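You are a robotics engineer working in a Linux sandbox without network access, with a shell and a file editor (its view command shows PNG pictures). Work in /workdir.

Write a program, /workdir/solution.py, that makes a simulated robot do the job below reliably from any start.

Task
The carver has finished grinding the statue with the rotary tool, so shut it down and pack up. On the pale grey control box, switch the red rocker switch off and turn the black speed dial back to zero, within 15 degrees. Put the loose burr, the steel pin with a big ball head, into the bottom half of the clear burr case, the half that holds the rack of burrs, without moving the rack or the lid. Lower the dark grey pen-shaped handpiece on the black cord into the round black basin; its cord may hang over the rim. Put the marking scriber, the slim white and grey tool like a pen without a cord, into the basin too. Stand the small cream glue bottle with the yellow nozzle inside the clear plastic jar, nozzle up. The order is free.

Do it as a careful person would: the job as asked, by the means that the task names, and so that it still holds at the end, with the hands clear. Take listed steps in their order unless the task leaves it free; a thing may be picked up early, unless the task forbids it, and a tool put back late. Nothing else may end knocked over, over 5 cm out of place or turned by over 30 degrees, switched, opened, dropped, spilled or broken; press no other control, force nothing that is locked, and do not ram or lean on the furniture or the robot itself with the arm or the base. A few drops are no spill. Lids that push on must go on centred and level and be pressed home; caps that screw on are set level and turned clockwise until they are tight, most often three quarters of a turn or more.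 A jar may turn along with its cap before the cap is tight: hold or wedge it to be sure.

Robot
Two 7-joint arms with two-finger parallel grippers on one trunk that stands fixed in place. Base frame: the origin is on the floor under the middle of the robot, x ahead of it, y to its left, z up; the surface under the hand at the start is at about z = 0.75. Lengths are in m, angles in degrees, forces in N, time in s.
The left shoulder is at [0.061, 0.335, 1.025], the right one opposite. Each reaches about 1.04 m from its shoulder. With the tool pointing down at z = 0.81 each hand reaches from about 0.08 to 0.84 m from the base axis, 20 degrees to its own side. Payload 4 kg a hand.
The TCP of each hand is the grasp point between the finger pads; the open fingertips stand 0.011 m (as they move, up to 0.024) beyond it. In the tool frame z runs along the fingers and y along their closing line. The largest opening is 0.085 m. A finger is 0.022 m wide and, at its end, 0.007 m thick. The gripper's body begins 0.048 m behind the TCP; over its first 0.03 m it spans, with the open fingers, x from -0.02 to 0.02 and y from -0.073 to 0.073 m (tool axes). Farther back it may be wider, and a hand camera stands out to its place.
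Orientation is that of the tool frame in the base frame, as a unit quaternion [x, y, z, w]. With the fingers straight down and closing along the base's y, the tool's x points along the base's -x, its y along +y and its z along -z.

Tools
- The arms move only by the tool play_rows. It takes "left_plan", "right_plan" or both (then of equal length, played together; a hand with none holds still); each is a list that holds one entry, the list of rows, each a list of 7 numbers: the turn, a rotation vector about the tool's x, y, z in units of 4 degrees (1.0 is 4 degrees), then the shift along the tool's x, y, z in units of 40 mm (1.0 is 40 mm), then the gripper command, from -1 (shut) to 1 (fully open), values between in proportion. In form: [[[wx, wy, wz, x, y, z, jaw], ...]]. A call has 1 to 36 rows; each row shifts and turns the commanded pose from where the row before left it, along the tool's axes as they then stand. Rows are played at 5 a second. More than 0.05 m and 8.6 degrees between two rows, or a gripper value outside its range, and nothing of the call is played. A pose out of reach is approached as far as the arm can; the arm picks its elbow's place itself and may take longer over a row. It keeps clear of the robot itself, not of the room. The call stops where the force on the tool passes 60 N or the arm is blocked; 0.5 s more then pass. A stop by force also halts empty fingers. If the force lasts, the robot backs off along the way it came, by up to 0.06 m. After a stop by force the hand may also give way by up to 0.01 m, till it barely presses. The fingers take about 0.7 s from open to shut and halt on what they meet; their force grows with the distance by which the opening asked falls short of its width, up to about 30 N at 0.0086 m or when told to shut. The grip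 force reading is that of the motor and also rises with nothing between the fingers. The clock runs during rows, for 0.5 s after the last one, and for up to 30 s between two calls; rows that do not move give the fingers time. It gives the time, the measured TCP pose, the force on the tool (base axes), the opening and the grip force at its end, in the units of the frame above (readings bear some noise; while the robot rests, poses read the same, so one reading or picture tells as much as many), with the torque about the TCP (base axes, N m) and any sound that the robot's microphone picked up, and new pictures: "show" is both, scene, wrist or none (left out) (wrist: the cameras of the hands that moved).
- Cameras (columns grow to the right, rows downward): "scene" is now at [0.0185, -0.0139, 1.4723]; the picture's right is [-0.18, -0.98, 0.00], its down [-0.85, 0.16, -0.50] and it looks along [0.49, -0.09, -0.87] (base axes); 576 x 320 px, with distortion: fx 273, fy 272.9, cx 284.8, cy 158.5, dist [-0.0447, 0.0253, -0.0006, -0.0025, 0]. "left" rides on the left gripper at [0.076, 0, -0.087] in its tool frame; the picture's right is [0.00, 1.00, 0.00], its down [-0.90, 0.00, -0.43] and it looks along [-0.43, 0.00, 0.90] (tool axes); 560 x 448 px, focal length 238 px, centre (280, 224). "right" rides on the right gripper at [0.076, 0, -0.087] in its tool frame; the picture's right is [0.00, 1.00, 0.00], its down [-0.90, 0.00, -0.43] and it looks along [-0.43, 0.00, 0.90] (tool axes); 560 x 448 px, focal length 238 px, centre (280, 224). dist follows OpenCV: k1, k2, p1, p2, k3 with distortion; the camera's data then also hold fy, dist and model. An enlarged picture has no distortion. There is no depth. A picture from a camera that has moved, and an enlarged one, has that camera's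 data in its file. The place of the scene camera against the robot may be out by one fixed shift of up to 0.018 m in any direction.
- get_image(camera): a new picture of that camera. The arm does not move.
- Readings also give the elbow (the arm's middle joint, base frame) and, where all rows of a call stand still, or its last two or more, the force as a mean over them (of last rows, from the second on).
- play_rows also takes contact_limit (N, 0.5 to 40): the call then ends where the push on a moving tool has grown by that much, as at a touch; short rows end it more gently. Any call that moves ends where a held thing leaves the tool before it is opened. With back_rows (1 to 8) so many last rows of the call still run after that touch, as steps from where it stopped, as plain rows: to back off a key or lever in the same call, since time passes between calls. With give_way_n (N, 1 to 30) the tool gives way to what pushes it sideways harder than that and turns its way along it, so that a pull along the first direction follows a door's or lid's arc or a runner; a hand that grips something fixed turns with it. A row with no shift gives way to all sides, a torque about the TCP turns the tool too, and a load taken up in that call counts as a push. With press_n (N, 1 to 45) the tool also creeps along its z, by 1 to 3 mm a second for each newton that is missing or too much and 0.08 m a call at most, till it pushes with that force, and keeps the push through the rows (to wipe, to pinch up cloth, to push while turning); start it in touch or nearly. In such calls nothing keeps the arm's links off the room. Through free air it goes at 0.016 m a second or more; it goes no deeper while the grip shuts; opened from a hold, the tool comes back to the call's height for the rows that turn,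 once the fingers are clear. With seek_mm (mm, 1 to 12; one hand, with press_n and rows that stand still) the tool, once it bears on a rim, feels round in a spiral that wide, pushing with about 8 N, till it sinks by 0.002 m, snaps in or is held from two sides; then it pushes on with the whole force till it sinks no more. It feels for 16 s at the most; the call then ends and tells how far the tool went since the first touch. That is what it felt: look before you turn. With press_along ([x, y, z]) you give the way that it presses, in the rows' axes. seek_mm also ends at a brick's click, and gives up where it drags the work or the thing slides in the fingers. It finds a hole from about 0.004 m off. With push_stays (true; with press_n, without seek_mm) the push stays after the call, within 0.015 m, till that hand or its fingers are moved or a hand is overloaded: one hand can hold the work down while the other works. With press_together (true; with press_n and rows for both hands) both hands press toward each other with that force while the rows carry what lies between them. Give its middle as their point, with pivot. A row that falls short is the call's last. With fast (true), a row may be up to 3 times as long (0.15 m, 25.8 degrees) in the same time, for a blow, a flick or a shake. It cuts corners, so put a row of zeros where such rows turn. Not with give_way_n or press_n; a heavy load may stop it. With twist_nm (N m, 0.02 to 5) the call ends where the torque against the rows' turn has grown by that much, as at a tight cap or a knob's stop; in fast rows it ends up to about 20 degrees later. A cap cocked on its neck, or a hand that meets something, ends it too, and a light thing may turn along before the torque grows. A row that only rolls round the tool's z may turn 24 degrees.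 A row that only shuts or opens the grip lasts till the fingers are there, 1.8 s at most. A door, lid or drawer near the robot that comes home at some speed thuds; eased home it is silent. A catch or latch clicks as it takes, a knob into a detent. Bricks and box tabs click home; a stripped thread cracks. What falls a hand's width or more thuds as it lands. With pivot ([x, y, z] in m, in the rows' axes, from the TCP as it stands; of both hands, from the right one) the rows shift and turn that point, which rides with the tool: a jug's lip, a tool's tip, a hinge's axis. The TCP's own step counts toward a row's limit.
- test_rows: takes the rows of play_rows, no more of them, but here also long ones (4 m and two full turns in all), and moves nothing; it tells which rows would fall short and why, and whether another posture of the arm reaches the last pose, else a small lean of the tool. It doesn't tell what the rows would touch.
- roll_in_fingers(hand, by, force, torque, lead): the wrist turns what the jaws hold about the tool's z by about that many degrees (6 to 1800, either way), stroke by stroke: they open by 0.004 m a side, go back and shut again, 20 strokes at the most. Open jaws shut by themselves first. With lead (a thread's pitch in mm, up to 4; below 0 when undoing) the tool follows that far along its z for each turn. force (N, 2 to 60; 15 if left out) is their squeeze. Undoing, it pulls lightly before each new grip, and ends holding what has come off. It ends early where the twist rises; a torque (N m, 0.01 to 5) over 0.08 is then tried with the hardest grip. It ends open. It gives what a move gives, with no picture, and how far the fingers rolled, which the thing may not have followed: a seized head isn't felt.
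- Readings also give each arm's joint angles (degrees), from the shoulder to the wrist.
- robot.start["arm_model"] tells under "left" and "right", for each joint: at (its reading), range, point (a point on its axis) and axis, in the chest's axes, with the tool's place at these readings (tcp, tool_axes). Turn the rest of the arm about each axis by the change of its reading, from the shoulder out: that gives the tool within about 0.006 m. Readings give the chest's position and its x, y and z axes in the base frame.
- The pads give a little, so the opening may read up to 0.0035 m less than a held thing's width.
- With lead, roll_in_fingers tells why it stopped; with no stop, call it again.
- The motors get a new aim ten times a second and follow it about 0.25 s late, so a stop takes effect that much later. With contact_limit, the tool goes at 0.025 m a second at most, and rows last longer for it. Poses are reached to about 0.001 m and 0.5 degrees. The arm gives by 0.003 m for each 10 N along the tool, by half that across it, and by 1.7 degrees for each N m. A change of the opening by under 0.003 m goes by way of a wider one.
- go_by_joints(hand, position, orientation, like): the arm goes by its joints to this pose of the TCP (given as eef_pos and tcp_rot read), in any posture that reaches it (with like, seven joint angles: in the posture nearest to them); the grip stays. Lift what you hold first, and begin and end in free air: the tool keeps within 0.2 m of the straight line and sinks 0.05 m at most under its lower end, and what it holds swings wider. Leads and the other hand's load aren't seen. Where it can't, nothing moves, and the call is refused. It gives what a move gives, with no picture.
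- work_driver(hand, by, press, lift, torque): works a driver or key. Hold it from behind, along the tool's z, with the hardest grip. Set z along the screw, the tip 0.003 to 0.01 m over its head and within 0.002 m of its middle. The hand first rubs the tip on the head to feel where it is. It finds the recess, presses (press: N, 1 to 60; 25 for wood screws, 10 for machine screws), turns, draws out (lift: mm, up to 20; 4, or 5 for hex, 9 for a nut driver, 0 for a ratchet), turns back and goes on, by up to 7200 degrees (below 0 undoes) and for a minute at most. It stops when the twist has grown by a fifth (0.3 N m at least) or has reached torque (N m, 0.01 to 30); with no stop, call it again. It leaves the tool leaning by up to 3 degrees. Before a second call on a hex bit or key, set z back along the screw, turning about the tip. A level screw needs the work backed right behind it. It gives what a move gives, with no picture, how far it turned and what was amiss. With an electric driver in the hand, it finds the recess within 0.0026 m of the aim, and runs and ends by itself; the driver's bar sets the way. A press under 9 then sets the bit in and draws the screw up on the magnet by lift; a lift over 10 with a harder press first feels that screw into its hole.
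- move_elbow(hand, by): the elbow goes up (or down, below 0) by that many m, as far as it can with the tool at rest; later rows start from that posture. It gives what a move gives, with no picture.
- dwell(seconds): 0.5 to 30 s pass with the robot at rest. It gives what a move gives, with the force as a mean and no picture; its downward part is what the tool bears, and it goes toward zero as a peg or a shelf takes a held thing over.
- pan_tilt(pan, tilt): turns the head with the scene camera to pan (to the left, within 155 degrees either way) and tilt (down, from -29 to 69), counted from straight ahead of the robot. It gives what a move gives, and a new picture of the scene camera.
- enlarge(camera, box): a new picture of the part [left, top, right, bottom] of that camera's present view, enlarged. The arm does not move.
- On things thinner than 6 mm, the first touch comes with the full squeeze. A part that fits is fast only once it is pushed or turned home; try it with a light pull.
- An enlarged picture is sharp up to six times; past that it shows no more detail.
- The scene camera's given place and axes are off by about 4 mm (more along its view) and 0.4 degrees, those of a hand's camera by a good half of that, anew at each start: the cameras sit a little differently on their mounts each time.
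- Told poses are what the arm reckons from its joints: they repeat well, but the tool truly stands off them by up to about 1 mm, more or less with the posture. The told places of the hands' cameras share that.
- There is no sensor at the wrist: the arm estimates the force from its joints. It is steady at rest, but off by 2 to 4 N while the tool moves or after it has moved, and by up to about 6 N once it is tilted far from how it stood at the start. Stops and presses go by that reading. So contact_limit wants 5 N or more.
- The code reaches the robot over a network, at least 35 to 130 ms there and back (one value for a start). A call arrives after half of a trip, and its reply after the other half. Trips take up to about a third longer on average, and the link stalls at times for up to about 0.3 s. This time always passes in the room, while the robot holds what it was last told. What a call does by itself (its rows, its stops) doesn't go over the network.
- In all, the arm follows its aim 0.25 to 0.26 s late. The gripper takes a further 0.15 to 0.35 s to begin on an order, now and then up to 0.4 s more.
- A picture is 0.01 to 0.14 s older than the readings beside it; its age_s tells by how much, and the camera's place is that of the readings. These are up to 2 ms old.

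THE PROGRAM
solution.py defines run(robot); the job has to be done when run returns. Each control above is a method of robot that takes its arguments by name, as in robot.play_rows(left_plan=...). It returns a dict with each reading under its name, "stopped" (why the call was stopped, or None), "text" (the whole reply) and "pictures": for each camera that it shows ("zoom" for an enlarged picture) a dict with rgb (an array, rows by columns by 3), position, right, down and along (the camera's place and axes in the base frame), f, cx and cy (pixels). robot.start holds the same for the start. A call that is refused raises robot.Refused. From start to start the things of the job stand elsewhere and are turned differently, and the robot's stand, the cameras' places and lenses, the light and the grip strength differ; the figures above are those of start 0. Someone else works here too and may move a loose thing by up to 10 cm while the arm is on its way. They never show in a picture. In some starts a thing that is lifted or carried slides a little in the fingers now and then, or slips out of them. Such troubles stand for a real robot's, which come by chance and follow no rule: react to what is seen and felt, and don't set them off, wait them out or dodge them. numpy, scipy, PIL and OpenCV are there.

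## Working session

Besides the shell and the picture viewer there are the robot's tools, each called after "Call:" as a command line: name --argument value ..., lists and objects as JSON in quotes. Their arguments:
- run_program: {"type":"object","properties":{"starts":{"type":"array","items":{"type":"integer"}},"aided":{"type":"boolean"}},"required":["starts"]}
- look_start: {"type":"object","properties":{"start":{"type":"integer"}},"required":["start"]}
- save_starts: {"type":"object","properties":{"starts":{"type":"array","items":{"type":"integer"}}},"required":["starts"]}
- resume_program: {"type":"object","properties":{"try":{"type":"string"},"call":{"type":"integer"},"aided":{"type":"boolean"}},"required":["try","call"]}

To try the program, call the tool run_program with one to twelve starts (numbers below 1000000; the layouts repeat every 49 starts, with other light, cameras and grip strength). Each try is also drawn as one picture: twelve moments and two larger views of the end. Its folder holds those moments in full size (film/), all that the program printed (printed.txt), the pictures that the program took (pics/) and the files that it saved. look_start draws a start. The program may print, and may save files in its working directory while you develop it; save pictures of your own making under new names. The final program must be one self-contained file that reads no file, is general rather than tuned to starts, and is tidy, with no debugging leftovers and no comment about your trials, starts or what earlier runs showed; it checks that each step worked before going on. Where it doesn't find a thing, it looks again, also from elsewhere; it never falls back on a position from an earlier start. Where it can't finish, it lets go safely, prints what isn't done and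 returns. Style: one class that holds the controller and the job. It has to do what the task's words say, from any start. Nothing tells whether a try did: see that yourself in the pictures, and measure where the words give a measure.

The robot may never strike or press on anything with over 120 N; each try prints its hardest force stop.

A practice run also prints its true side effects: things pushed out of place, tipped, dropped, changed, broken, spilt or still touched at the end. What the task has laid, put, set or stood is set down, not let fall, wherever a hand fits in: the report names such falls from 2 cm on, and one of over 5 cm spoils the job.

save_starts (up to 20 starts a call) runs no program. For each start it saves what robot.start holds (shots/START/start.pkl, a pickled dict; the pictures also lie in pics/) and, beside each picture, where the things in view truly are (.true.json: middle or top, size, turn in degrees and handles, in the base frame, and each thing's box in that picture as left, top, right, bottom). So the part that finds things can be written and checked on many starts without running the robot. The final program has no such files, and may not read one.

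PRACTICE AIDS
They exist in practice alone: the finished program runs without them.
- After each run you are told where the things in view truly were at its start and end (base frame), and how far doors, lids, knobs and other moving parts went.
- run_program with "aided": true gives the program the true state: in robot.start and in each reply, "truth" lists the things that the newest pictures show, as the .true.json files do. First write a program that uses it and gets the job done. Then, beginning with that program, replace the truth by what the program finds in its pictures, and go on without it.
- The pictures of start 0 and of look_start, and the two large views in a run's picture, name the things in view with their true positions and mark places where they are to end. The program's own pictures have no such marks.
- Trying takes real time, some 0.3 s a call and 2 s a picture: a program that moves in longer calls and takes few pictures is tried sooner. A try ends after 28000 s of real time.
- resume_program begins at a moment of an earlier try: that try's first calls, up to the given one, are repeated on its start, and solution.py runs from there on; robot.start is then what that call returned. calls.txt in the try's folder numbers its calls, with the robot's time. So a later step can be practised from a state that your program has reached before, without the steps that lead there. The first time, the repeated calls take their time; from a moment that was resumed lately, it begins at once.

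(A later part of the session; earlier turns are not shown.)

Call:
run_program --starts '[94,66,65,87,0,15,53,58]'

```text
start 94: the program ran to its end; ended at 82 s after 34 calls; force stops 0; side effects: none; picture: runs/012_start94/film.png
truly, at the start (base frame, m): power switch middle [0.739, -0.266, 0.842], turned to 14.0 degrees (shut -14.0, open 14.0); speed dial middle [0.799, -0.3, 0.853], turned to 150.0 degrees (shut 0.0, open 270.0); round burr middle [0.386, -0.34, 0.753], turned -90.0 degrees; burr case top [0.241, -0.194, 0.754], turned 108.0 degrees; rotary handpiece middle [0.676, 0.281, 0.763], turned 126.0 degrees; black rubber basin top [0.34, 0.04, 0.754], turned -90.0 degrees; marking scriber middle [0.506, 0.263, 0.759], turned 98.0 degrees; glue bottle middle [0.308, 0.335, 0.799], turned -135.0 degrees; plastic jar top [0.4, 0.32, 0.753], turned -90.0 degrees; plastic jar middle [0.4, 0.32, 0.797], turned -90.0 degrees; collet ring middle [0.676, 0.281, 0.763], turned to -0.0 degrees (shut 0.0, open 60.0); black rubber basin middle [0.34, 0.04, 0.786], turned -90.0 degrees; small lead plug middle [0.755, 0.081, 0.753], turned 82.0 degrees; whetstone soaking trough middle [0.56, -0.625, 0.777], turned 0.0 degrees; handpiece cord middle [0.609, -0.079, 0.753]; large whetstone middle [0.58, -0.53, 0.764], turned -10.0 degrees
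truly, at the end (base frame, m): speed dial middle [0.799, -0.3, 0.853], turned to 150.0 degrees (shut 0.0, open 270.0); round burr middle [0.213, -0.204, 0.757], turned 14.0 degrees; burr case top [0.241, -0.194, 0.754], turned 108.0 degrees; rotary handpiece middle [0.676, 0.281, 0.763], turned 126.0 degrees; black rubber basin top [0.34, 0.04, 0.754], turned -90.0 degrees; marking scriber middle [0.506, 0.263, 0.759], turned 98.0 degrees; glue bottle middle [0.308, 0.335, 0.799], turned -135.0 degrees; plastic jar top [0.4, 0.32, 0.753], turned -90.0 degrees; plastic jar middle [0.4, 0.32, 0.797], turned -90.0 degrees; whetstone soaking trough middle [0.56, -0.625, 0.777], turned 0.0 degrees; large whetstone middle [0.58, -0.53, 0.764], turned -10.0 degrees; drum burr middle [0.264, -0.239, 0.781], turned 108.0 degrees; rough prop block middle [0.689, 0.486, 0.772], turned -149.0 degrees; ball burr middle [0.263, -0.233, 0.778], turned 108.0 degrees; rough prop block middle [0.659, 0.649, 0.772], turned -143.0 degrees
truly, parts that move: power switch turns from -14 (shut) to 14 (open) degrees: 14 at the start, 14 to 14 on the way, 14 at the end; speed dial turns from 0 (shut) to 270 (open) degrees: 150 at the start, 150 to 150 on the way, 150 at the end; collet ring turns from 0 (shut) to 60 (open) degrees: -0 at the start, -0 to -0 on the way, -0 at the end; burr case lid turns from 0 (shut) to 180 (open) degrees: 180 at the start, 180 to 180 on the way, 180 at the end; burr rack turns from 0 (shut) to 75 (open) degrees: 72.1 at the start, 72.1 to 72.1 on the way, 72.1 at the end
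burr True

start 66: the program ran to its end; ended at 88 s after 34 calls; force stops 0; side effects: none; picture: runs/012_start66/film.png
truly, at the start (base frame, m): power switch middle [0.739, -0.316, 0.842], turned to 14.0 degrees (shut -14.0, open 14.0); speed dial middle [0.799, -0.35, 0.853], turned to 150.0 degrees (shut 0.0, open 270.0); round burr middle [0.386, -0.39, 0.753], turned -90.0 degrees; burr case top [0.261, -0.223, 0.754], turned 99.0 degrees; rotary handpiece middle [0.676, 0.231, 0.763], turned 126.0 degrees; black rubber basin top [0.34, -0.01, 0.754], turned -90.0 degrees; marking scriber middle [0.506, 0.213, 0.759], turned 98.0 degrees; glue bottle middle [0.197, 0.198, 0.799], turned 174.0 degrees; plastic jar top [0.4, 0.27, 0.753], turned -90.0 degrees; plastic jar middle [0.4, 0.27, 0.797], turned -90.0 degrees; black rubber basin middle [0.34, -0.01, 0.786], turned -90.0 degrees; collet ring middle [0.676, 0.231, 0.763], turned to -0.0 degrees (shut 0.0, open 60.0); whetstone soaking trough middle [0.56, -0.675, 0.777], turned 0.0 degrees; large whetstone middle [0.58, -0.58, 0.764], turned -10.0 degrees; drum burr middle [0.277, -0.27, 0.781], turned 99.0 degrees
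truly, at the end (base frame, m): power switch middle [0.739, -0.316, 0.842], turned to 14.0 degrees (shut -14.0, open 14.0); speed dial middle [0.799, -0.35, 0.853], turned to 150.0 degrees (shut 0.0, open 270.0); round burr middle [0.237, -0.238, 0.757], turned 5.0 degrees; burr case top [0.261, -0.223, 0.754], turned 99.0 degrees; rotary handpiece middle [0.676, 0.231, 0.763], turned 126.0 degrees; black rubber basin top [0.34, -0.01, 0.754], turned -90.0 degrees; marking scriber middle [0.506, 0.213, 0.759], turned 98.0 degrees; glue bottle middle [0.197, 0.198, 0.799], turned 174.0 degrees; plastic jar top [0.4, 0.27, 0.753], turned -90.0 degrees; plastic jar middle [0.4, 0.27, 0.797], turned -90.0 degrees; large whetstone middle [0.58, -0.58, 0.764], turned -10.0 degrees; whetstone soaking trough middle [0.56, -0.675, 0.777], turned 0.0 degrees; drum burr middle [0.277, -0.27, 0.781], turned 99.0 degrees; ball burr middle [0.277, -0.265, 0.778], turned 99.0 degrees; handpiece rest middle [0.56, -0.35, 0.765], turned -90.0 degrees; cone burr middle [0.275, -0.253, 0.781], turned 99.0 degrees
truly, parts that move: power switch turns from -14 (shut) to 14 (open) degrees: 14 at the start, 14 to 14 on the way, 14 at the end; speed dial turns from 0 (shut) to 270 (open) degrees: 150 at the start, 150 to 150 on the way, 150 at the end; collet ring turns from 0 (shut) to 60 (open) degrees: -0 at the start, -0 to -0 on the way, -0 at the end; burr case lid turns from 0 (shut) to 180 (open) degrees: 180 at the start, 180 to 180 on the way, 180 at the end; burr rack turns from 0 (shut) to 75 (open) degrees: 72.1 at the start, 72.1 to 72.1 on the way, 72.1 at the end
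burr True

start 65: the program ran to its end; ended at 76 s after 32 calls; force stops 0; side effects: none; picture: runs/012_start65/film.png
truly, at the start (base frame, m): power switch middle [0.739, -0.216, 0.842], turned to 14.0 degrees (shut -14.0, open 14.0); speed dial middle [0.799, -0.25, 0.853], turned to 150.0 degrees (shut 0.0, open 270.0); round burr middle [0.386, -0.29, 0.753], turned -90.0 degrees; burr case top [0.273, -0.222, 0.754], turned 146.0 degrees; rotary handpiece middle [0.677, 0.331, 0.763], turned 126.0 degrees; black rubber basin top [0.34, 0.09, 0.754], turned -90.0 degrees; marking scriber middle [0.506, 0.313, 0.759], turned 98.0 degrees; glue bottle middle [0.387, 0.262, 0.799], turned -3.0 degrees; plastic jar top [0.4, 0.37, 0.753], turned -90.0 degrees; plastic jar middle [0.4, 0.37, 0.797], turned -90.0 degrees; black rubber basin middle [0.34, 0.09, 0.786], turned -90.0 degrees; collet ring middle [0.676, 0.331, 0.763], turned to -0.0 degrees (shut 0.0, open 60.0); whetstone soaking trough middle [0.56, -0.575, 0.777], turned 0.0 degrees; large whetstone middle [0.58, -0.48, 0.764], turned -10.0 degrees; drum burr middle [0.319, -0.243, 0.781], turned 146.0 degrees; small lead plug middle [0.755, 0.131, 0.753], turned 82.0 degrees
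truly, at the end (base frame, m): speed dial middle [0.799, -0.25, 0.853], turned to 150.0 degrees (shut 0.0, open 270.0); round burr middle [0.263, -0.238, 0.757], turned -126.0 degrees; burr case top [0.273, -0.222, 0.754], turned 146.0 degrees; rotary handpiece middle [0.677, 0.331, 0.763], turned 126.0 degrees; black rubber basin top [0.34, 0.09, 0.754], turned -90.0 degrees; marking scriber middle [0.506, 0.313, 0.759], turned 98.0 degrees; glue bottle middle [0.387, 0.262, 0.799], turned -3.0 degrees; plastic jar top [0.4, 0.37, 0.753], turned -90.0 degrees; plastic jar middle [0.4, 0.37, 0.797], turned -90.0 degrees; whetstone soaking trough middle [0.56, -0.575, 0.777], turned 0.0 degrees; large whetstone middle [0.58, -0.48, 0.764], turned -10.0 degrees; drum burr middle [0.319, -0.243, 0.781], turned 146.0 degrees; ball burr middle [0.315, -0.239, 0.778], turned 146.0 degrees; cone burr middle [0.305, -0.233, 0.781], turned 146.0 degrees; needle burr middle [0.31, -0.235, 0.778], turned 145.0 degrees; rough prop block middle [0.689, 0.536, 0.772], turned -149.0 degrees
truly, parts that move: power switch turns from -14 (shut) to 14 (open) degrees: 14 at the start, 14 to 14 on the way, 14 at the end; speed dial turns from 0 (shut) to 270 (open) degrees: 150 at the start, 150 to 150 on the way, 150 at the end; collet ring turns from 0 (shut) to 60 (open) degrees: -0 at the start, -0 to -0 on the way, -0 at the end; burr rack turns from 0 (shut) to 75 (open) degrees: 72.1 at the start, 72.1 to 72.1 on the way, 72.1 at the end
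burr True

start 87: the program ran to its end; ended at 82 s after 34 calls; force stops 0; side effects: none; picture: runs/012_start87/film.png
truly, at the start (base frame, m): power switch middle [0.739, -0.266, 0.842], turned to 14.0 degrees (shut -14.0, open 14.0); speed dial middle [0.799, -0.3, 0.853], turned to 150.0 degrees (shut 0.0, open 270.0); round burr middle [0.386, -0.34, 0.753], turned -90.0 degrees; burr case top [0.29, -0.234, 0.754], turned 110.0 degrees; rotary handpiece middle [0.676, 0.281, 0.763], turned 126.0 degrees; black rubber basin top [0.34, 0.04, 0.754], turned -90.0 degrees; marking scriber middle [0.506, 0.263, 0.759], turned 98.0 degrees; glue bottle middle [0.295, 0.219, 0.799], turned 179.0 degrees; plastic jar top [0.4, 0.32, 0.753], turned -90.0 degrees; drum burr middle [0.295, -0.223, 0.781], turned 110.0 degrees; flame burr middle [0.287, -0.201, 0.781], turned 110.0 degrees; ball burr middle [0.284, -0.19, 0.779], turned 110.0 degrees; ball burr middle [0.295, -0.217, 0.776], turned 110.0 degrees; drum burr middle [0.287, -0.195, 0.776], turned 110.0 degrees; cone burr middle [0.309, -0.261, 0.781], turned 110.0 degrees; cone burr middle [0.3, -0.234, 0.777], turned 110.0 degrees
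truly, at the end (base frame, m): power switch middle [0.739, -0.266, 0.842], turned to 14.0 degrees (shut -14.0, open 14.0); speed dial middle [0.799, -0.3, 0.853], turned to 150.0 degrees (shut 0.0, open 270.0); round burr middle [0.28, -0.26, 0.757], turned 22.0 degrees; burr case top [0.29, -0.234, 0.754], turned 110.0 degrees; rotary handpiece middle [0.676, 0.281, 0.763], turned 126.0 degrees; black rubber basin top [0.34, 0.04, 0.754], turned -90.0 degrees; marking scriber middle [0.506, 0.263, 0.759], turned 98.0 degrees; glue bottle middle [0.295, 0.219, 0.799], turned 179.0 degrees; plastic jar top [0.4, 0.32, 0.753], turned -90.0 degrees; plastic jar middle [0.4, 0.32, 0.797], turned -90.0 degrees; whetstone soaking trough middle [0.56, -0.625, 0.777], turned 0.0 degrees; large whetstone middle [0.58, -0.53, 0.764], turned -10.0 degrees; drum burr middle [0.315, -0.278, 0.781], turned 110.0 degrees; ball burr middle [0.314, -0.272, 0.778], turned 110.0 degrees; cone burr middle [0.309, -0.261, 0.781], turned 110.0 degrees; needle burr middle [0.312, -0.267, 0.778], turned 110.0 degrees
truly, parts that move: power switch turns from -14 (shut) to 14 (open) degrees: 14 at the start, 14 to 14 on the way, 14 at the end; speed dial turns from 0 (shut) to 270 (open) degrees: 150 at the start, 150 to 150 on the way, 150 at the end; burr rack turns from 0 (shut) to 75 (open) degrees: 72.1 at the start, 72.1 to 72.1 on the way, 72.1 at the end; burr case lid turns from 0 (shut) to 180 (open) degrees: 180 at the start, 180 to 180 on the way, 180 at the end
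burr True

start 0: the program ran to its end; ended at 75 s after 34 calls; force stops 0; side effects: none; picture: runs/012_start0/film.png
truly, at the start (base frame, m): power switch middle [0.739, -0.316, 0.842], turned to 14.0 degrees (shut -14.0, open 14.0); speed dial middle [0.799, -0.35, 0.853], turned to 150.0 degrees (shut 0.0, open 270.0); round burr middle [0.386, -0.39, 0.753], turned -90.0 degrees; burr case top [0.3, -0.291, 0.754], turned -4.0 degrees; rotary handpiece middle [0.676, 0.231, 0.763], turned 126.0 degrees; black rubber basin top [0.34, -0.01, 0.754], turned -90.0 degrees; marking scriber middle [0.506, 0.213, 0.759], turned 98.0 degrees; glue bottle middle [0.233, 0.228, 0.799], turned -176.0 degrees; plastic jar top [0.4, 0.27, 0.753], turned -90.0 degrees; plastic jar middle [0.4, 0.27, 0.797], turned -90.0 degrees; black rubber basin middle [0.34, -0.01, 0.786], turned -90.0 degrees; burr case lid middle [0.295, -0.368, 0.753], turned to 180.0 degrees (shut 0.0, open 180.0); collet ring middle [0.676, 0.231, 0.763], turned to -0.0 degrees (shut 0.0, open 60.0); drum burr middle [0.308, -0.3, 0.781], turned -4.0 degrees; flame burr middle [0.331, -0.302, 0.781], turned -4.0 degrees; cone burr middle [0.268, -0.297, 0.781], turned -4.0 degrees
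truly, at the end (base frame, m): power switch middle [0.739, -0.316, 0.842], turned to 14.0 degrees (shut -14.0, open 14.0); speed dial middle [0.799, -0.35, 0.853], turned to 150.0 degrees (shut 0.0, open 270.0); round burr middle [0.289, -0.29, 0.757], turned -113.0 degrees; burr case top [0.3, -0.291, 0.754], turned -4.0 degrees; rotary handpiece middle [0.676, 0.231, 0.763], turned 126.0 degrees; black rubber basin top [0.34, -0.01, 0.754], turned -90.0 degrees; marking scriber middle [0.506, 0.213, 0.759], turned 98.0 degrees; glue bottle middle [0.233, 0.228, 0.799], turned -176.0 degrees; plastic jar top [0.4, 0.27, 0.753], turned -90.0 degrees; plastic jar middle [0.4, 0.27, 0.797], turned -90.0 degrees; large whetstone middle [0.58, -0.58, 0.764], turned -10.0 degrees; burr case lid middle [0.295, -0.368, 0.753], turned to 180.0 degrees (shut 0.0, open 180.0); whetstone soaking trough middle [0.56, -0.675, 0.777], turned 0.0 degrees; ball burr middle [0.343, -0.303, 0.779], turned -4.0 degrees; flame burr middle [0.331, -0.302, 0.781], turned -4.0 degrees; needle burr middle [0.349, -0.303, 0.781], turned -4.0 degrees
truly, parts that move: power switch turns from -14 (shut) to 14 (open) degrees: 14 at the start, 14 to 14 on the way, 14 at the end; speed dial turns from 0 (shut) to 270 (open) degrees: 150 at the start, 150 to 150 on the way, 150 at the end; burr case lid turns from 0 (shut) to 180 (open) degrees: 180 at the start, 180 to 180 on the way, 180 at the end; collet ring turns from 0 (shut) to 60 (open) degrees: -0 at the start, -0 to -0 on the way, -0 at the end; burr rack turns from 0 (shut) to 75 (open) degrees: 72.1 at the start, 72.1 to 72.1 on the way, 72.1 at the end
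burr True

start 15: the program ran to its end; ended at 82 s after 35 calls; force stops 0; side effects: none; picture: runs/012_start15/film.png
truly, at the start (base frame, m): power switch middle [0.739, -0.266, 0.842], turned to 14.0 degrees (shut -14.0, open 14.0); speed dial middle [0.799, -0.3, 0.853], turned to 150.0 degrees (shut 0.0, open 270.0); round burr middle [0.386, -0.34, 0.753], turned -90.0 degrees; burr case top [0.25, -0.269, 0.754], turned 27.0 degrees; rotary handpiece middle [0.676, 0.281, 0.763], turned 126.0 degrees; black rubber basin top [0.34, 0.04, 0.754], turned -90.0 degrees; marking scriber middle [0.506, 0.263, 0.759], turned 98.0 degrees; glue bottle middle [0.299, 0.288, 0.799], turned -44.0 degrees; plastic jar top [0.4, 0.32, 0.753], turned -90.0 degrees; plastic jar middle [0.4, 0.32, 0.797], turned -90.0 degrees; black rubber basin middle [0.34, 0.04, 0.786], turned -90.0 degrees; drum burr middle [0.262, -0.273, 0.781], turned 27.0 degrees; handpiece cord middle [0.609, -0.079, 0.753]; handpiece rest middle [0.56, -0.3, 0.765], turned -90.0 degrees; drum burr middle [0.237, -0.287, 0.777], turned 27.0 degrees; burr rack middle [0.257, -0.282, 0.765], turned to 72.1 degrees (shut 0.0, open 75.0)
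truly, at the end (base frame, m): power switch middle [0.739, -0.266, 0.842], turned to 14.0 degrees (shut -14.0, open 14.0); speed dial middle [0.799, -0.3, 0.853], turned to 150.0 degrees (shut 0.0, open 270.0); round burr middle [0.245, -0.273, 0.757], turned -74.0 degrees; burr case top [0.25, -0.269, 0.754], turned 27.0 degrees; rotary handpiece middle [0.676, 0.281, 0.763], turned 126.0 degrees; black rubber basin top [0.34, 0.04, 0.754], turned -90.0 degrees; marking scriber middle [0.506, 0.263, 0.759], turned 98.0 degrees; glue bottle middle [0.299, 0.288, 0.799], turned -44.0 degrees; plastic jar top [0.4, 0.32, 0.753], turned -90.0 degrees; plastic jar middle [0.4, 0.32, 0.797], turned -90.0 degrees; whetstone soaking trough middle [0.56, -0.625, 0.777], turned 0.0 degrees; large whetstone middle [0.58, -0.53, 0.764], turned -10.0 degrees; burr case lid middle [0.285, -0.338, 0.753], turned to 180.0 degrees (shut 0.0, open 180.0); drum burr middle [0.21, -0.299, 0.781], turned 27.0 degrees; cone burr middle [0.226, -0.291, 0.781], turned 27.0 degrees; ball burr middle [0.216, -0.297, 0.778], turned 27.0 degrees
truly, parts that move: power switch turns from -14 (shut) to 14 (open) degrees: 14 at the start, 14 to 14 on the way, 14 at the end; speed dial turns from 0 (shut) to 270 (open) degrees: 150 at the start, 150 to 150 on the way, 150 at the end; burr rack turns from 0 (shut) to 75 (open) degrees: 72.1 at the start, 72.1 to 72.1 on the way, 72.1 at the end; burr case lid turns from 0 (shut) to 180 (open) degrees: 180 at the start, 180 to 180 on the way, 180 at the end
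burr True

start 53: the program ran to its end; ended at 78 s after 35 calls; force stops 0; side effects: none; picture: runs/012_start53/film.png
truly, at the start (base frame, m): power switch middle [0.739, -0.266, 0.842], turned to 14.0 degrees (shut -14.0, open 14.0); speed dial middle [0.799, -0.3, 0.853], turned to 150.0 degrees (shut 0.0, open 270.0); round burr middle [0.386, -0.34, 0.753], turned -90.0 degrees; burr case top [0.224, -0.191, 0.754], turned -85.0 degrees; rotary handpiece middle [0.676, 0.281, 0.763], turned 126.0 degrees; black rubber basin top [0.34, 0.04, 0.754], turned -90.0 degrees; marking scriber middle [0.506, 0.263, 0.759], turned 98.0 degrees; glue bottle middle [0.313, 0.232, 0.799], turned 26.0 degrees; plastic jar top [0.4, 0.32, 0.753], turned -90.0 degrees; plastic jar middle [0.4, 0.32, 0.797], turned -90.0 degrees; whetstone soaking trough middle [0.56, -0.625, 0.777], turned 0.0 degrees; black rubber basin middle [0.34, 0.04, 0.786], turned -90.0 degrees; large whetstone middle [0.58, -0.53, 0.764], turned -10.0 degrees; collet ring middle [0.676, 0.281, 0.763], turned to -0.0 degrees (shut 0.0, open 60.0); handpiece cord middle [0.609, -0.079, 0.753]
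truly, at the end (base frame, m): power switch middle [0.739, -0.266, 0.842], turned to 14.0 degrees (shut -14.0, open 14.0); speed dial middle [0.799, -0.3, 0.853], turned to 150.0 degrees (shut 0.0, open 270.0); round burr middle [0.237, -0.192, 0.757], turned 5.0 degrees; burr case top [0.224, -0.191, 0.754], turned -85.0 degrees; rotary handpiece middle [0.676, 0.281, 0.763], turned 126.0 degrees; black rubber basin top [0.34, 0.04, 0.754], turned -90.0 degrees; marking scriber middle [0.506, 0.263, 0.759], turned 98.0 degrees; glue bottle middle [0.313, 0.232, 0.799], turned 26.0 degrees; plastic jar top [0.4, 0.32, 0.753], turned -90.0 degrees; plastic jar middle [0.4, 0.32, 0.797], turned -90.0 degrees; whetstone soaking trough middle [0.56, -0.625, 0.777], turned 0.0 degrees; large whetstone middle [0.58, -0.53, 0.764], turned -10.0 degrees; rough prop block middle [0.689, 0.486, 0.772], turned -149.0 degrees; rough prop block middle [0.659, 0.649, 0.772], turned -143.0 degrees
truly, parts that move: power switch turns from -14 (shut) to 14 (open) degrees: 14 at the start, 14 to 14 on the way, 14 at the end; speed dial turns from 0 (shut) to 270 (open) degrees: 150 at the start, 150 to 150 on the way, 150 at the end; collet ring turns from 0 (shut) to 60 (open) degrees: -0 at the start, -0 to -0 on the way, -0 at the end; burr rack turns from 0 (shut) to 75 (open) degrees: 72.1 at the start, 72.1 to 72.1 on the way, 72.1 at the end; burr case lid turns from 0 (shut) to 180 (open) degrees: 180 at the start, 180 to 180 on the way, 180 at the end
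burr True

start 58: the program ran to its end; ended at 94 s after 38 calls; force stops 0; side effects: none; picture: runs/012_start58/film.png
truly, at the start (base frame, m): power switch middle [0.789, -0.266, 0.842], turned to 14.0 degrees (shut -14.0, open 14.0); speed dial middle [0.849, -0.3, 0.853], turned to 150.0 degrees (shut 0.0, open 270.0); round burr middle [0.436, -0.34, 0.753], turned -90.0 degrees; burr case top [0.304, -0.189, 0.754], turned 129.0 degrees; rotary handpiece middle [0.726, 0.281, 0.763], turned 126.0 degrees; black rubber basin top [0.39, 0.04, 0.754], turned -90.0 degrees; marking scriber middle [0.556, 0.263, 0.759], turned 98.0 degrees; glue bottle middle [0.383, 0.236, 0.799], turned 78.0 degrees; plastic jar top [0.45, 0.32, 0.753], turned -90.0 degrees; black rubber basin middle [0.39, 0.04, 0.786], turned -90.0 degrees; plastic jar middle [0.45, 0.32, 0.797], turned -90.0 degrees; whetstone soaking trough middle [0.61, -0.625, 0.777], turned 0.0 degrees; large whetstone middle [0.63, -0.53, 0.764], turned -10.0 degrees; drum burr middle [0.342, -0.222, 0.781], turned 129.0 degrees
truly, at the end (base frame, m): power switch middle [0.789, -0.266, 0.842], turned to 14.0 degrees (shut -14.0, open 14.0); speed dial middle [0.849, -0.3, 0.853], turned to 150.0 degrees (shut 0.0, open 270.0); round burr middle [0.293, -0.211, 0.757], turned 29.0 degrees; burr case top [0.304, -0.189, 0.754], turned 129.0 degrees; rotary handpiece middle [0.726, 0.281, 0.763], turned 126.0 degrees; black rubber basin top [0.39, 0.04, 0.754], turned -90.0 degrees; marking scriber middle [0.556, 0.263, 0.759], turned 98.0 degrees; glue bottle middle [0.383, 0.236, 0.799], turned 78.0 degrees; plastic jar top [0.45, 0.32, 0.753], turned -90.0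 degrees; plastic jar middle [0.45, 0.32, 0.797], turned -90.0 degrees; whetstone soaking trough middle [0.61, -0.625, 0.777], turned 0.0 degrees; large whetstone middle [0.63, -0.53, 0.764], turned -10.0 degrees; drum burr middle [0.342, -0.222, 0.781], turned 129.0 degrees; ball burr middle [0.339, -0.217, 0.778], turned 129.0 degrees
truly, parts that move: power switch turns from -14 (shut) to 14 (open) degrees: 14 at the start, 14 to 14 on the way, 14 at the end; speed dial turns from 0 (shut) to 270 (open) degrees: 150 at the start, 150 to 150 on the way, 150 at the end; burr rack turns from 0 (shut) to 75 (open) degrees: 72.1 at the start, 72.1 to 72.1 on the way, 72.1 at the end
burr True
```

```bash
cd /workdir/runs; cut -c1-165 012_start94/log.txt | grep -v 'get_image\|enlarge' | awk '/>is_stowed burr/{f=1} f' | sed -n 1,48p; for d in 012_start*; do echo $d $(grep LITTER $d/log.txt | awk '{printf "%s ", $2}') ' case:' $(grep 'SPOT case' $d/log.txt | grep -o '[0-9.]*\] [aN]' | tr -d ']a' | tr '\n' ' ')  ' burr:' $(grep 'SPOT burr' $d/log.txt | grep -o '[0-9.]*\] [aN]' | tr -d ']a' | tr '\n' ' ') $(grep '<skim' $d/log.txt | cut -c1-24) $(grep -c go_by $d/log.txt); grep 'SPOT case' $d/log.txt | grep -o 'at .* cal' | tr '\n' ' '; echo; done
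```

```text
>is_stowed burr [62s]
>look_down_on right case [62s]
  #10 t=33.8 r10 [0.1755, -0.1632, 0.9232] y135 l10 F[0.9, 1.0, 0.2] w0.0603 g0.1 q[-19, -24, -62, 139, -20, 47, -75] 
  SPOT case #12 [0.90 0.55 0.67 0.58 0.53 0.90 z0.77] at [0.242, -0.1939, 0.75] h107 cal [-0.8, -0.4, 0.0]
  LITTER 0.53
<is_stowed False
>stow burr [72s]
>pick burr [72s]
>hover_over burr [72s]
  PLAN right 0.066 2.2
  #13 t=38.4 r10 [0.3865, -0.3405, 0.8907] y92 l0 F[1.2, 1.0, 1.1] w0.0662 g0.0 q[-35, 21, -41, 120, 19, 46, -106] 
  SPOT burr #15 [0.96 0.50 0.47 0.38 0.38 0.96 z0.99] at [0.3858, -0.3396, 0.75] h2 cal [-2.0, -2.0, 1.5]
  #16 t=40.6 r2 [0.3859, -0.339, 0.8597] y91 l0 F[0.0, 0.1, 0.6] w0.0662 g0.0 q[-32, 24, -39, 124, 24, 39, -112] 
  #17 t=44.5 r11 [0.386, -0.3408, 0.7828] y92 l0 F[-0.2, -2.4, 2.5] w0.0659 g0.1 q[-22, 34, -27, 128, 36, 25, -122] 
  #18 t=46.8 r8 [0.3866, -0.3396, 0.7676] y92 l0 F[-0.9, 0.2, 2.0] w0.0662 g0.0 q[-19, 36, -24, 128, 38, 22, -124] stopped in row 8 (right hand): the force on the to
  #19 t=48.0 r3 [0.3867, -0.3396, 0.7676] y92 l0 F[0.5, -0.5, 1.4] w0.0662 g0.1 q[-19, 36, -24, 128, 38, 22, -124] stopped in row 3 (right hand): the force on the to
  #20 t=49.0 r2 [0.3866, -0.3397, 0.7694] y92 l0 F[1.0, 1.4, 0.6] w0.0662 g0.0 q[-20, 36, -24, 128, 38, 23, -123] 
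  #21 t=50.9 r2 [0.3869, -0.3394, 0.7706] y92 l0 F[-0.3, 0.9, 3.8] w0.0522 g36.8 q[-20, 36, -24, 128, 38, 23, -123] 
  #22 t=52.2 r4 [0.3865, -0.3395, 0.7912] y92 l0 F[1.1, 0.1, -0.9] w0.0522 g36.5 q[-22, 33, -28, 127, 34, 27, -120] 
<pick right
>set_down right [97s]
>skim_into_case right [97s]
  #23 t=57.0 r18 [0.2142, -0.2348, 0.8707] y-163 l10 F[2.2, 0.6, -1.3] w0.0522 g37.0 q[-15, 18, -72, 142, 36, 46, -69] 
  SPOT case #25 [0.81 0.59 0.72 0.54 0.71 0.81 z0.81] at [0.245, -0.1929, 0.75] h108 cal [-2.0, -2.0, 1.5]
  #26 t=59.6 r6 [0.2166, -0.1842, 0.8204] y-162 l10 F[0.5, 0.4, 1.0] w0.0522 g37.0 q[13, 31, -55, 140, 51, 42, -93] 
  #27 t=62.0 r9 [0.2167, -0.184, 0.7919] y-162 l10 F[-0.6, 0.9, 0.4] w0.0522 g36.2 q[20, 35, -48, 142, 61, 38, -102] 
<skim_into_case 0.00043823839524748977
  #28 t=63.3 r2 [0.2167, -0.1839, 0.7919] y-162 l10 F[-0.6, 1.9, 0.1] w0.0581 g0.0 q[20, 35, -48, 142, 61, 38, -102] 
  #29 t=65.9 r10 [0.2157, -0.181, 0.8915] y-162 l10 F[0.0, 0.1, -0.3] w0.0581 g0.0 q[-4, 20, -72, 134, 33, 53, -73] 
>is_stowed burr [126s]
>look_down_on right case [126s]
  #30 t=69.1 r13 [0.1759, -0.1634, 0.9298] y135 l10 F[0.1, -0.2, 0.1] w0.0599 g0.0 q[-54, 11, -127, 138, 25, 48, -135] 
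  SPOT case #32 [0.93 0.67 0.69 0.60 0.55 0.93 z0.92] at [0.2427, -0.1939, 0.75] h108 cal [-2.0, -2.0, 1.5]
  LITTER 1.65
  SPOT burr #32 [z0.85 z0.69 z0.57 z0.50 z0.57 z0.48 z0.83] NONE cal [-2.0, -2.0, 1.5]
<is_stowed True
  #33 t=75.8 r15 [0.359, -0.5604, 1.07] y180 l0 F[1.7, 1.1, 2.1] w0.0599 g0.0 q[-79, 62, -122, 90, 57, 118, -28] 
  #34 go_by_joints {'hand': 'right', 'position': [0.36, -0.56, 1.07], 'orientation': [1, 0, 0, 0], ' [-38.6, 9.7, -1.1, 91.4, 0.2, 79.2, 37.5]
012_start0 0.00 1.50  case: 0.87 0.89 0.38 N 0.91 0.90  burr: 0.99 0.99 0.81 N <skim_into_case 0.000575 0
at [0.2982, -0.2896, 0.75] h-3 cal at [0.3, -0.2888, 0.75] h-3 cal at [0.2999, -0.2898, 0.75] h-4 cal at [0.3004, -0.2886, 0.75] h-4 cal 
012_start15 0.04 1.46  case: 0.87 0.87 0.37 N 0.88 0.92  burr: 0.99 0.98 0.87 N <skim_into_case 0.000641 1
at [0.2511, -0.2663, 0.75] h27 cal at [0.2506, -0.2666, 0.75] h27 cal at [0.2505, -0.2659, 0.75] h27 cal at [0.2505, -0.2661, 0.75] h27 cal 
012_start53 0.00 1.27  case: 0.80 0.83 0.56 N 0.87 0.88  burr: 0.99 0.99 0.91 <skim_into_case 0.001212 0
at [0.2206, -0.1927, 0.75] h-85 cal at [0.2218, -0.1952, 0.75] h-85 cal at [0.2235, -0.192, 0.75] h-85 cal at [0.2238, -0.1919, 0.75] h-85 cal 
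012_start58 0.00 1.50  case: 0.78 0.71 0.62 N 0.89 0.89  burr: 1.00 0.99 0.94 <skim_into_case 0.000248 1
at [0.3064, -0.1886, 0.75] h130 cal at [0.3059, -0.1879, 0.75] h130 cal at [0.3061, -0.1886, 0.75] h129 cal at [0.3061, -0.1889, 0.75] h129 cal 
012_start65 0.29 1.83  case: 0.78 0.84 0.72 0.86  burr: 0.99 0.99 0.20 N <skim_into_case 0.000417 0
at [0.2717, -0.2231, 0.75] h145 cal at [0.2716, -0.2198, 0.75] h146 cal at [0.2762, -0.2165, 0.75] h146 cal at [0.2727, -0.2213, 0.75] h146 cal 
012_start66 0.00 1.42  case: 0.86 0.92 0.76 0.91  burr: 0.99 0.99 0.93 <skim_into_case 0.001055 0
at [0.2592, -0.2246, 0.75] h99 cal at [0.2599, -0.2236, 0.75] h99 cal at [0.2612, -0.2258, 0.75] h99 cal at [0.2592, -0.2233, 0.75] h99 cal 
012_start87 0.00 1.70  case: 0.93 0.80 0.84 0.82  burr: 0.99 0.99 0.95 <skim_into_case 0.001527 1
at [0.2877, -0.2356, 0.75] h110 cal at [0.2855, -0.2316, 0.75] h110 cal at [0.2887, -0.2363, 0.75] h111 cal at [0.2858, -0.2318, 0.75] h110 cal 
012_start94 0.53 1.65  case: 0.81 0.77 0.81 0.92  burr: 0.99 0.99 0.83 N <skim_into_case 0.000438 1
at [0.2418, -0.1947, 0.75] h108 cal at [0.242, -0.1939, 0.75] h107 cal at [0.245, -0.1929, 0.75] h108 cal at [0.2427, -0.1939, 0.75] h108 cal 
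```

```bash
cd /workdir; ls; wc -l src/*.py; cat dev/build.sh; cat src/00_head.py src/10_robot.py
```

```text
dev
pics
runs
shots
solution.py
src
src_011
start0
view
   96 src/00_head.py
   92 src/10_robot.py
  238 src/20_vision.py
   73 src/30_shapes.py
  172 src/40_plans.py
  580 src/50_job.py
 1251 total
#!/bin/bash
cd /workdir
python3 - "$@" <<'PY'
import glob,sys
s='\n\n\n'.join(open(f).read().strip('\n') for f in sorted(glob.glob('src/*.py')))+'\n'
if 'dev' in sys.argv: s+=open('dev/debug.py').read()
for a in sys.argv[1:]:
    if a.endswith('.py'): s+=open(a).read()
open('solution.py','w').write(s); compile(s,'solution.py','exec'); print(len(s.split('\n')),'lines')
PY
"""Shut down the carver's rotary tool and pack up the bench.

Things are found by matching small 3-D outlines against the hand cameras' pictures. Grasps and
set-downs are chosen from many candidates by the arm's reach and by the gripper's clearance.
Lengths are in m, angles in degrees. A pose is a pair (position, rotation matrix).
"""
import contextlib
import functools
import itertools

import cv2
import numpy as np
from scipy.spatial import cKDTree
from scipy.spatial.transform import Rotation

BENCH = 0.75
FLOOR = 0.004  # the height of a container's floor above the bench
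UP = np.array([0.0, 0.0, 1.0])
TOOL_DOWN = np.diag([-1.0, 1.0, -1.0])
SHOULDER = {"left": np.array([0.061, 0.335, 1.025]), "right": np.array([0.061, -0.335, 1.025])}
COLUMNS = np.array([[-0.08, 0.0, 1.0], *SHOULDER.values()])  # the head's post and the arms' upright bases
UPPER_ARM, FOREARM, WRIST_TO_TCP = 0.421, 0.315, 0.310
NEAREST, FARTHEST = 0.254, 0.722  # usable distances from the shoulder to the wrist
CAMERA = np.array([0.076, 0.0, -0.087])
FULL_OPENING = 0.085


# ---------------------------------------------------------------- geometry

def unit(heading):
    angle = np.radians(heading)
    return np.stack([np.cos(angle), np.sin(angle), 0 * angle], -1)


def normalised(v):
    return v / (np.linalg.norm(v, axis=-1, keepdims=True) + 1e-12)


def wrapped(angle):
    return (angle + 180.0) % 360.0 - 180.0


def heading_of(v):
    return np.degrees(np.arctan2(v[..., 1], v[..., 0]))


def apart(a, b):
    """Distance over the bench, heights aside."""
    return np.linalg.norm(np.asarray(a)[..., :2] - np.asarray(b)[..., :2], axis=-1)


def turn(axes, *angles):
    """Rotation matrices for turns about the named axes, the last one applied first."""
    angles = np.broadcast_arrays(*angles)
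    R = np.eye(3)
    for axis, angle in zip(axes, angles):
        vectors = np.radians(angle).reshape(-1, 1) * np.eye(3)["xyz".index(axis)]
        R = R @ Rotation.from_rotvec(vectors).as_matrix().reshape(*angle.shape, 3, 3)
    return R


def turn_between(a, b):
    return np.degrees(Rotation.from_matrix(a.T @ b).magnitude())


def rotated(R, v):
    return np.einsum("...ij,...j->...i", R, v)


def compose(outer, inner):
    return outer[0] + rotated(outer[1], inner[0]), outer[1] @ inner[1]


def inverse(pose):
    back = np.swapaxes(pose[1], -1, -2)
    return -rotated(back, pose[0]), back


def grid(*values):
    """Every combination of the values, as one array for each argument."""
    return np.array(list(itertools.product(*values)), float).T


def leaning(yaw, lean=0.0, toward=0.0):
    """The tool pointing down and turned by yaw, its fingers leaning toward a heading."""
    return turn("zyz", toward, -np.asarray(lean), np.subtract(yaw, toward)) @ TOOL_DOWN


def yaw_and_lean(R):
    """The yaw of a tool and its lean as a rotation vector."""
    axis = np.cross(-UP, R[:, 2])
    lean = normalised(axis) * np.arctan2(np.linalg.norm(axis), -R[2, 2])
    upright = Rotation.from_rotvec(-lean).as_matrix() @ R @ TOOL_DOWN
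    return heading_of(upright[:, 0]), lean


# ---------------------------------------------------------------- arm and gripper

def fingertips(opening):
    """How far the fingertips stand beyond the TCP."""
    return np.interp(opening, [0, 0.02, 0.04, 0.055, 0.07, 0.085],
                     [0.024, 0.0242, 0.0226, 0.0202, 0.0164, 0.011])


def gripper_sections(opening):
    """The gripper's cross-sections from the tips back: z, half width in y, least x, greatest x."""
    tip, half = fingertips(opening), opening / 2
    elbow = 0.064 + 0.13 * opening
    return np.array([[tip, half + 0.0065, -0.011, 0.011],
                     [tip - 0.006, half + 0.013, -0.011, 0.011],
                     [tip - 0.046, half + 0.029, -0.0135, 0.0135],
                     [tip - 0.088, elbow, -0.02, 0.02],
                     [-0.083, elbow, -0.02, 0.02],
                     [-0.085, 0.046, -0.055, 0.097],
                     [-0.120, 0.046, -0.055, 0.097],
                     [-0.170, 0.046, -0.046, 0.080],
                     [-0.310, 0.046, -0.046, 0.046]])


def clearance(pose, opening, obstacles):
    """For each tool pose, the gripper's distance from the nearest of the obstacle points."""
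    z, half, low, high = gripper_sections(opening)[::-1].T
    local = (obstacles[None] - pose[0][:, None]) @ pose[1]
    x, y, depth = local[..., 0], np.abs(local[..., 1]), local[..., 2]
    gaps = [0.9 * (y - np.interp(depth, z, half)), np.interp(depth, z, low) - x,
            x - np.interp(depth, z, high), depth - z[-1], z[0] - depth]
    return np.maximum.reduce(gaps).min(1)


def lowest_point(R, opening, sections=slice(None)):
    """Height of the gripper's lowest corner above its TCP."""
    corners = [(x, side * half, z) for z, half, low, high in gripper_sections(opening)[sections]
               for x in (low, high) for side in (-1, 1)]
    return (R[..., 2, :] @ np.array(corners).T).min(-1)


def strain(hand, pose):
    """Cost of tool poses for the arm, elbow up: small when easy, 10 or more out of reach."""
    position, R = pose
    along = R[..., 2]
    wrist = position - WRIST_TO_TCP * along
    room = np.min([apart(part, column) for part in (wrist, position + R @ CAMERA) for column in COLUMNS], 0)
    reach = wrist - SHOULDER[hand]
    span = np.linalg.norm(reach, axis=-1)
    out = normalised(reach)
    hinge = normalised(np.cross(UP, out))
    foot = np.clip((span ** 2 + UPPER_ARM ** 2 - FOREARM ** 2) / (2 * span), 0, UPPER_ARM)
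    rise = np.sqrt(UPPER_ARM ** 2 - foot ** 2)
    forearm = normalised(reach - foot[..., None] * out - rise[..., None] * np.cross(out, hinge))
    wrist_axis = normalised(np.cross(forearm, along))

    def angle(a, b):
        return np.degrees(np.arccos(np.clip((a * b).sum(-1), -1, 1)))

    def excess(value, scale):
        return np.maximum(value / scale, 0) ** 2

    bend, twist, roll = angle(forearm, along), angle(wrist_axis, hinge), angle(-wrist_axis, R[..., 1])
    return (10.0 * ((span < NEAREST) | (span > FARTHEST) | (room < 0.135)) + excess(0.18 - room, 0.03)
            + excess(NEAREST + 0.02 - span, 0.04) + excess(span - FARTHEST + 0.02, 0.04)
            + excess(bend - 100, 6) + excess(22 - bend, 8) + excess(twist - 65, 25)
            + excess(roll - 110, 20) + 0.2 * excess(roll, 120))


def bearing_of_wrist(hand, pose):
    return heading_of(pose[0] - WRIST_TO_TCP * pose[1][:, 2] - SHOULDER[hand])


def within_reach(hand, position, R):
    """The position, raised or drawn in as far as the arm needs."""
    reach = position - WRIST_TO_TCP * R[:, 2] - SHOULDER[hand]
    level = np.hypot(*reach[:2])
    if np.linalg.norm(reach) < NEAREST:
        return position + (np.sqrt(NEAREST ** 2 - level ** 2) - reach[2]) * UP
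    if np.linalg.norm(reach) > FARTHEST:
        return position - (level - np.sqrt(FARTHEST ** 2 - reach[2] ** 2)) * unit(heading_of(reach))
    return position


def vantage(hand, point, distance, yaw, sight):
    """An easy tool pose near a yaw whose camera sees a point from a distance, along about `sight`."""
    yaws, lean, toward = grid(np.arange(0, 360, 15), [0, 10, 20, 30], np.arange(0, 360, 45))
    R = leaning(yaws, lean, toward)
    rays = R @ normalised(np.array([-0.12, 0, 1]))
    positions = point - distance * rays - R @ CAMERA
    costs = strain(hand, (positions, R)) + 25 * ((rays - sight) ** 2).sum(1) + (wrapped(yaws - yaw) / 120) ** 2
    best = np.argmin(costs + (lean / 16) ** 2)
    return positions[best], R[best]
```

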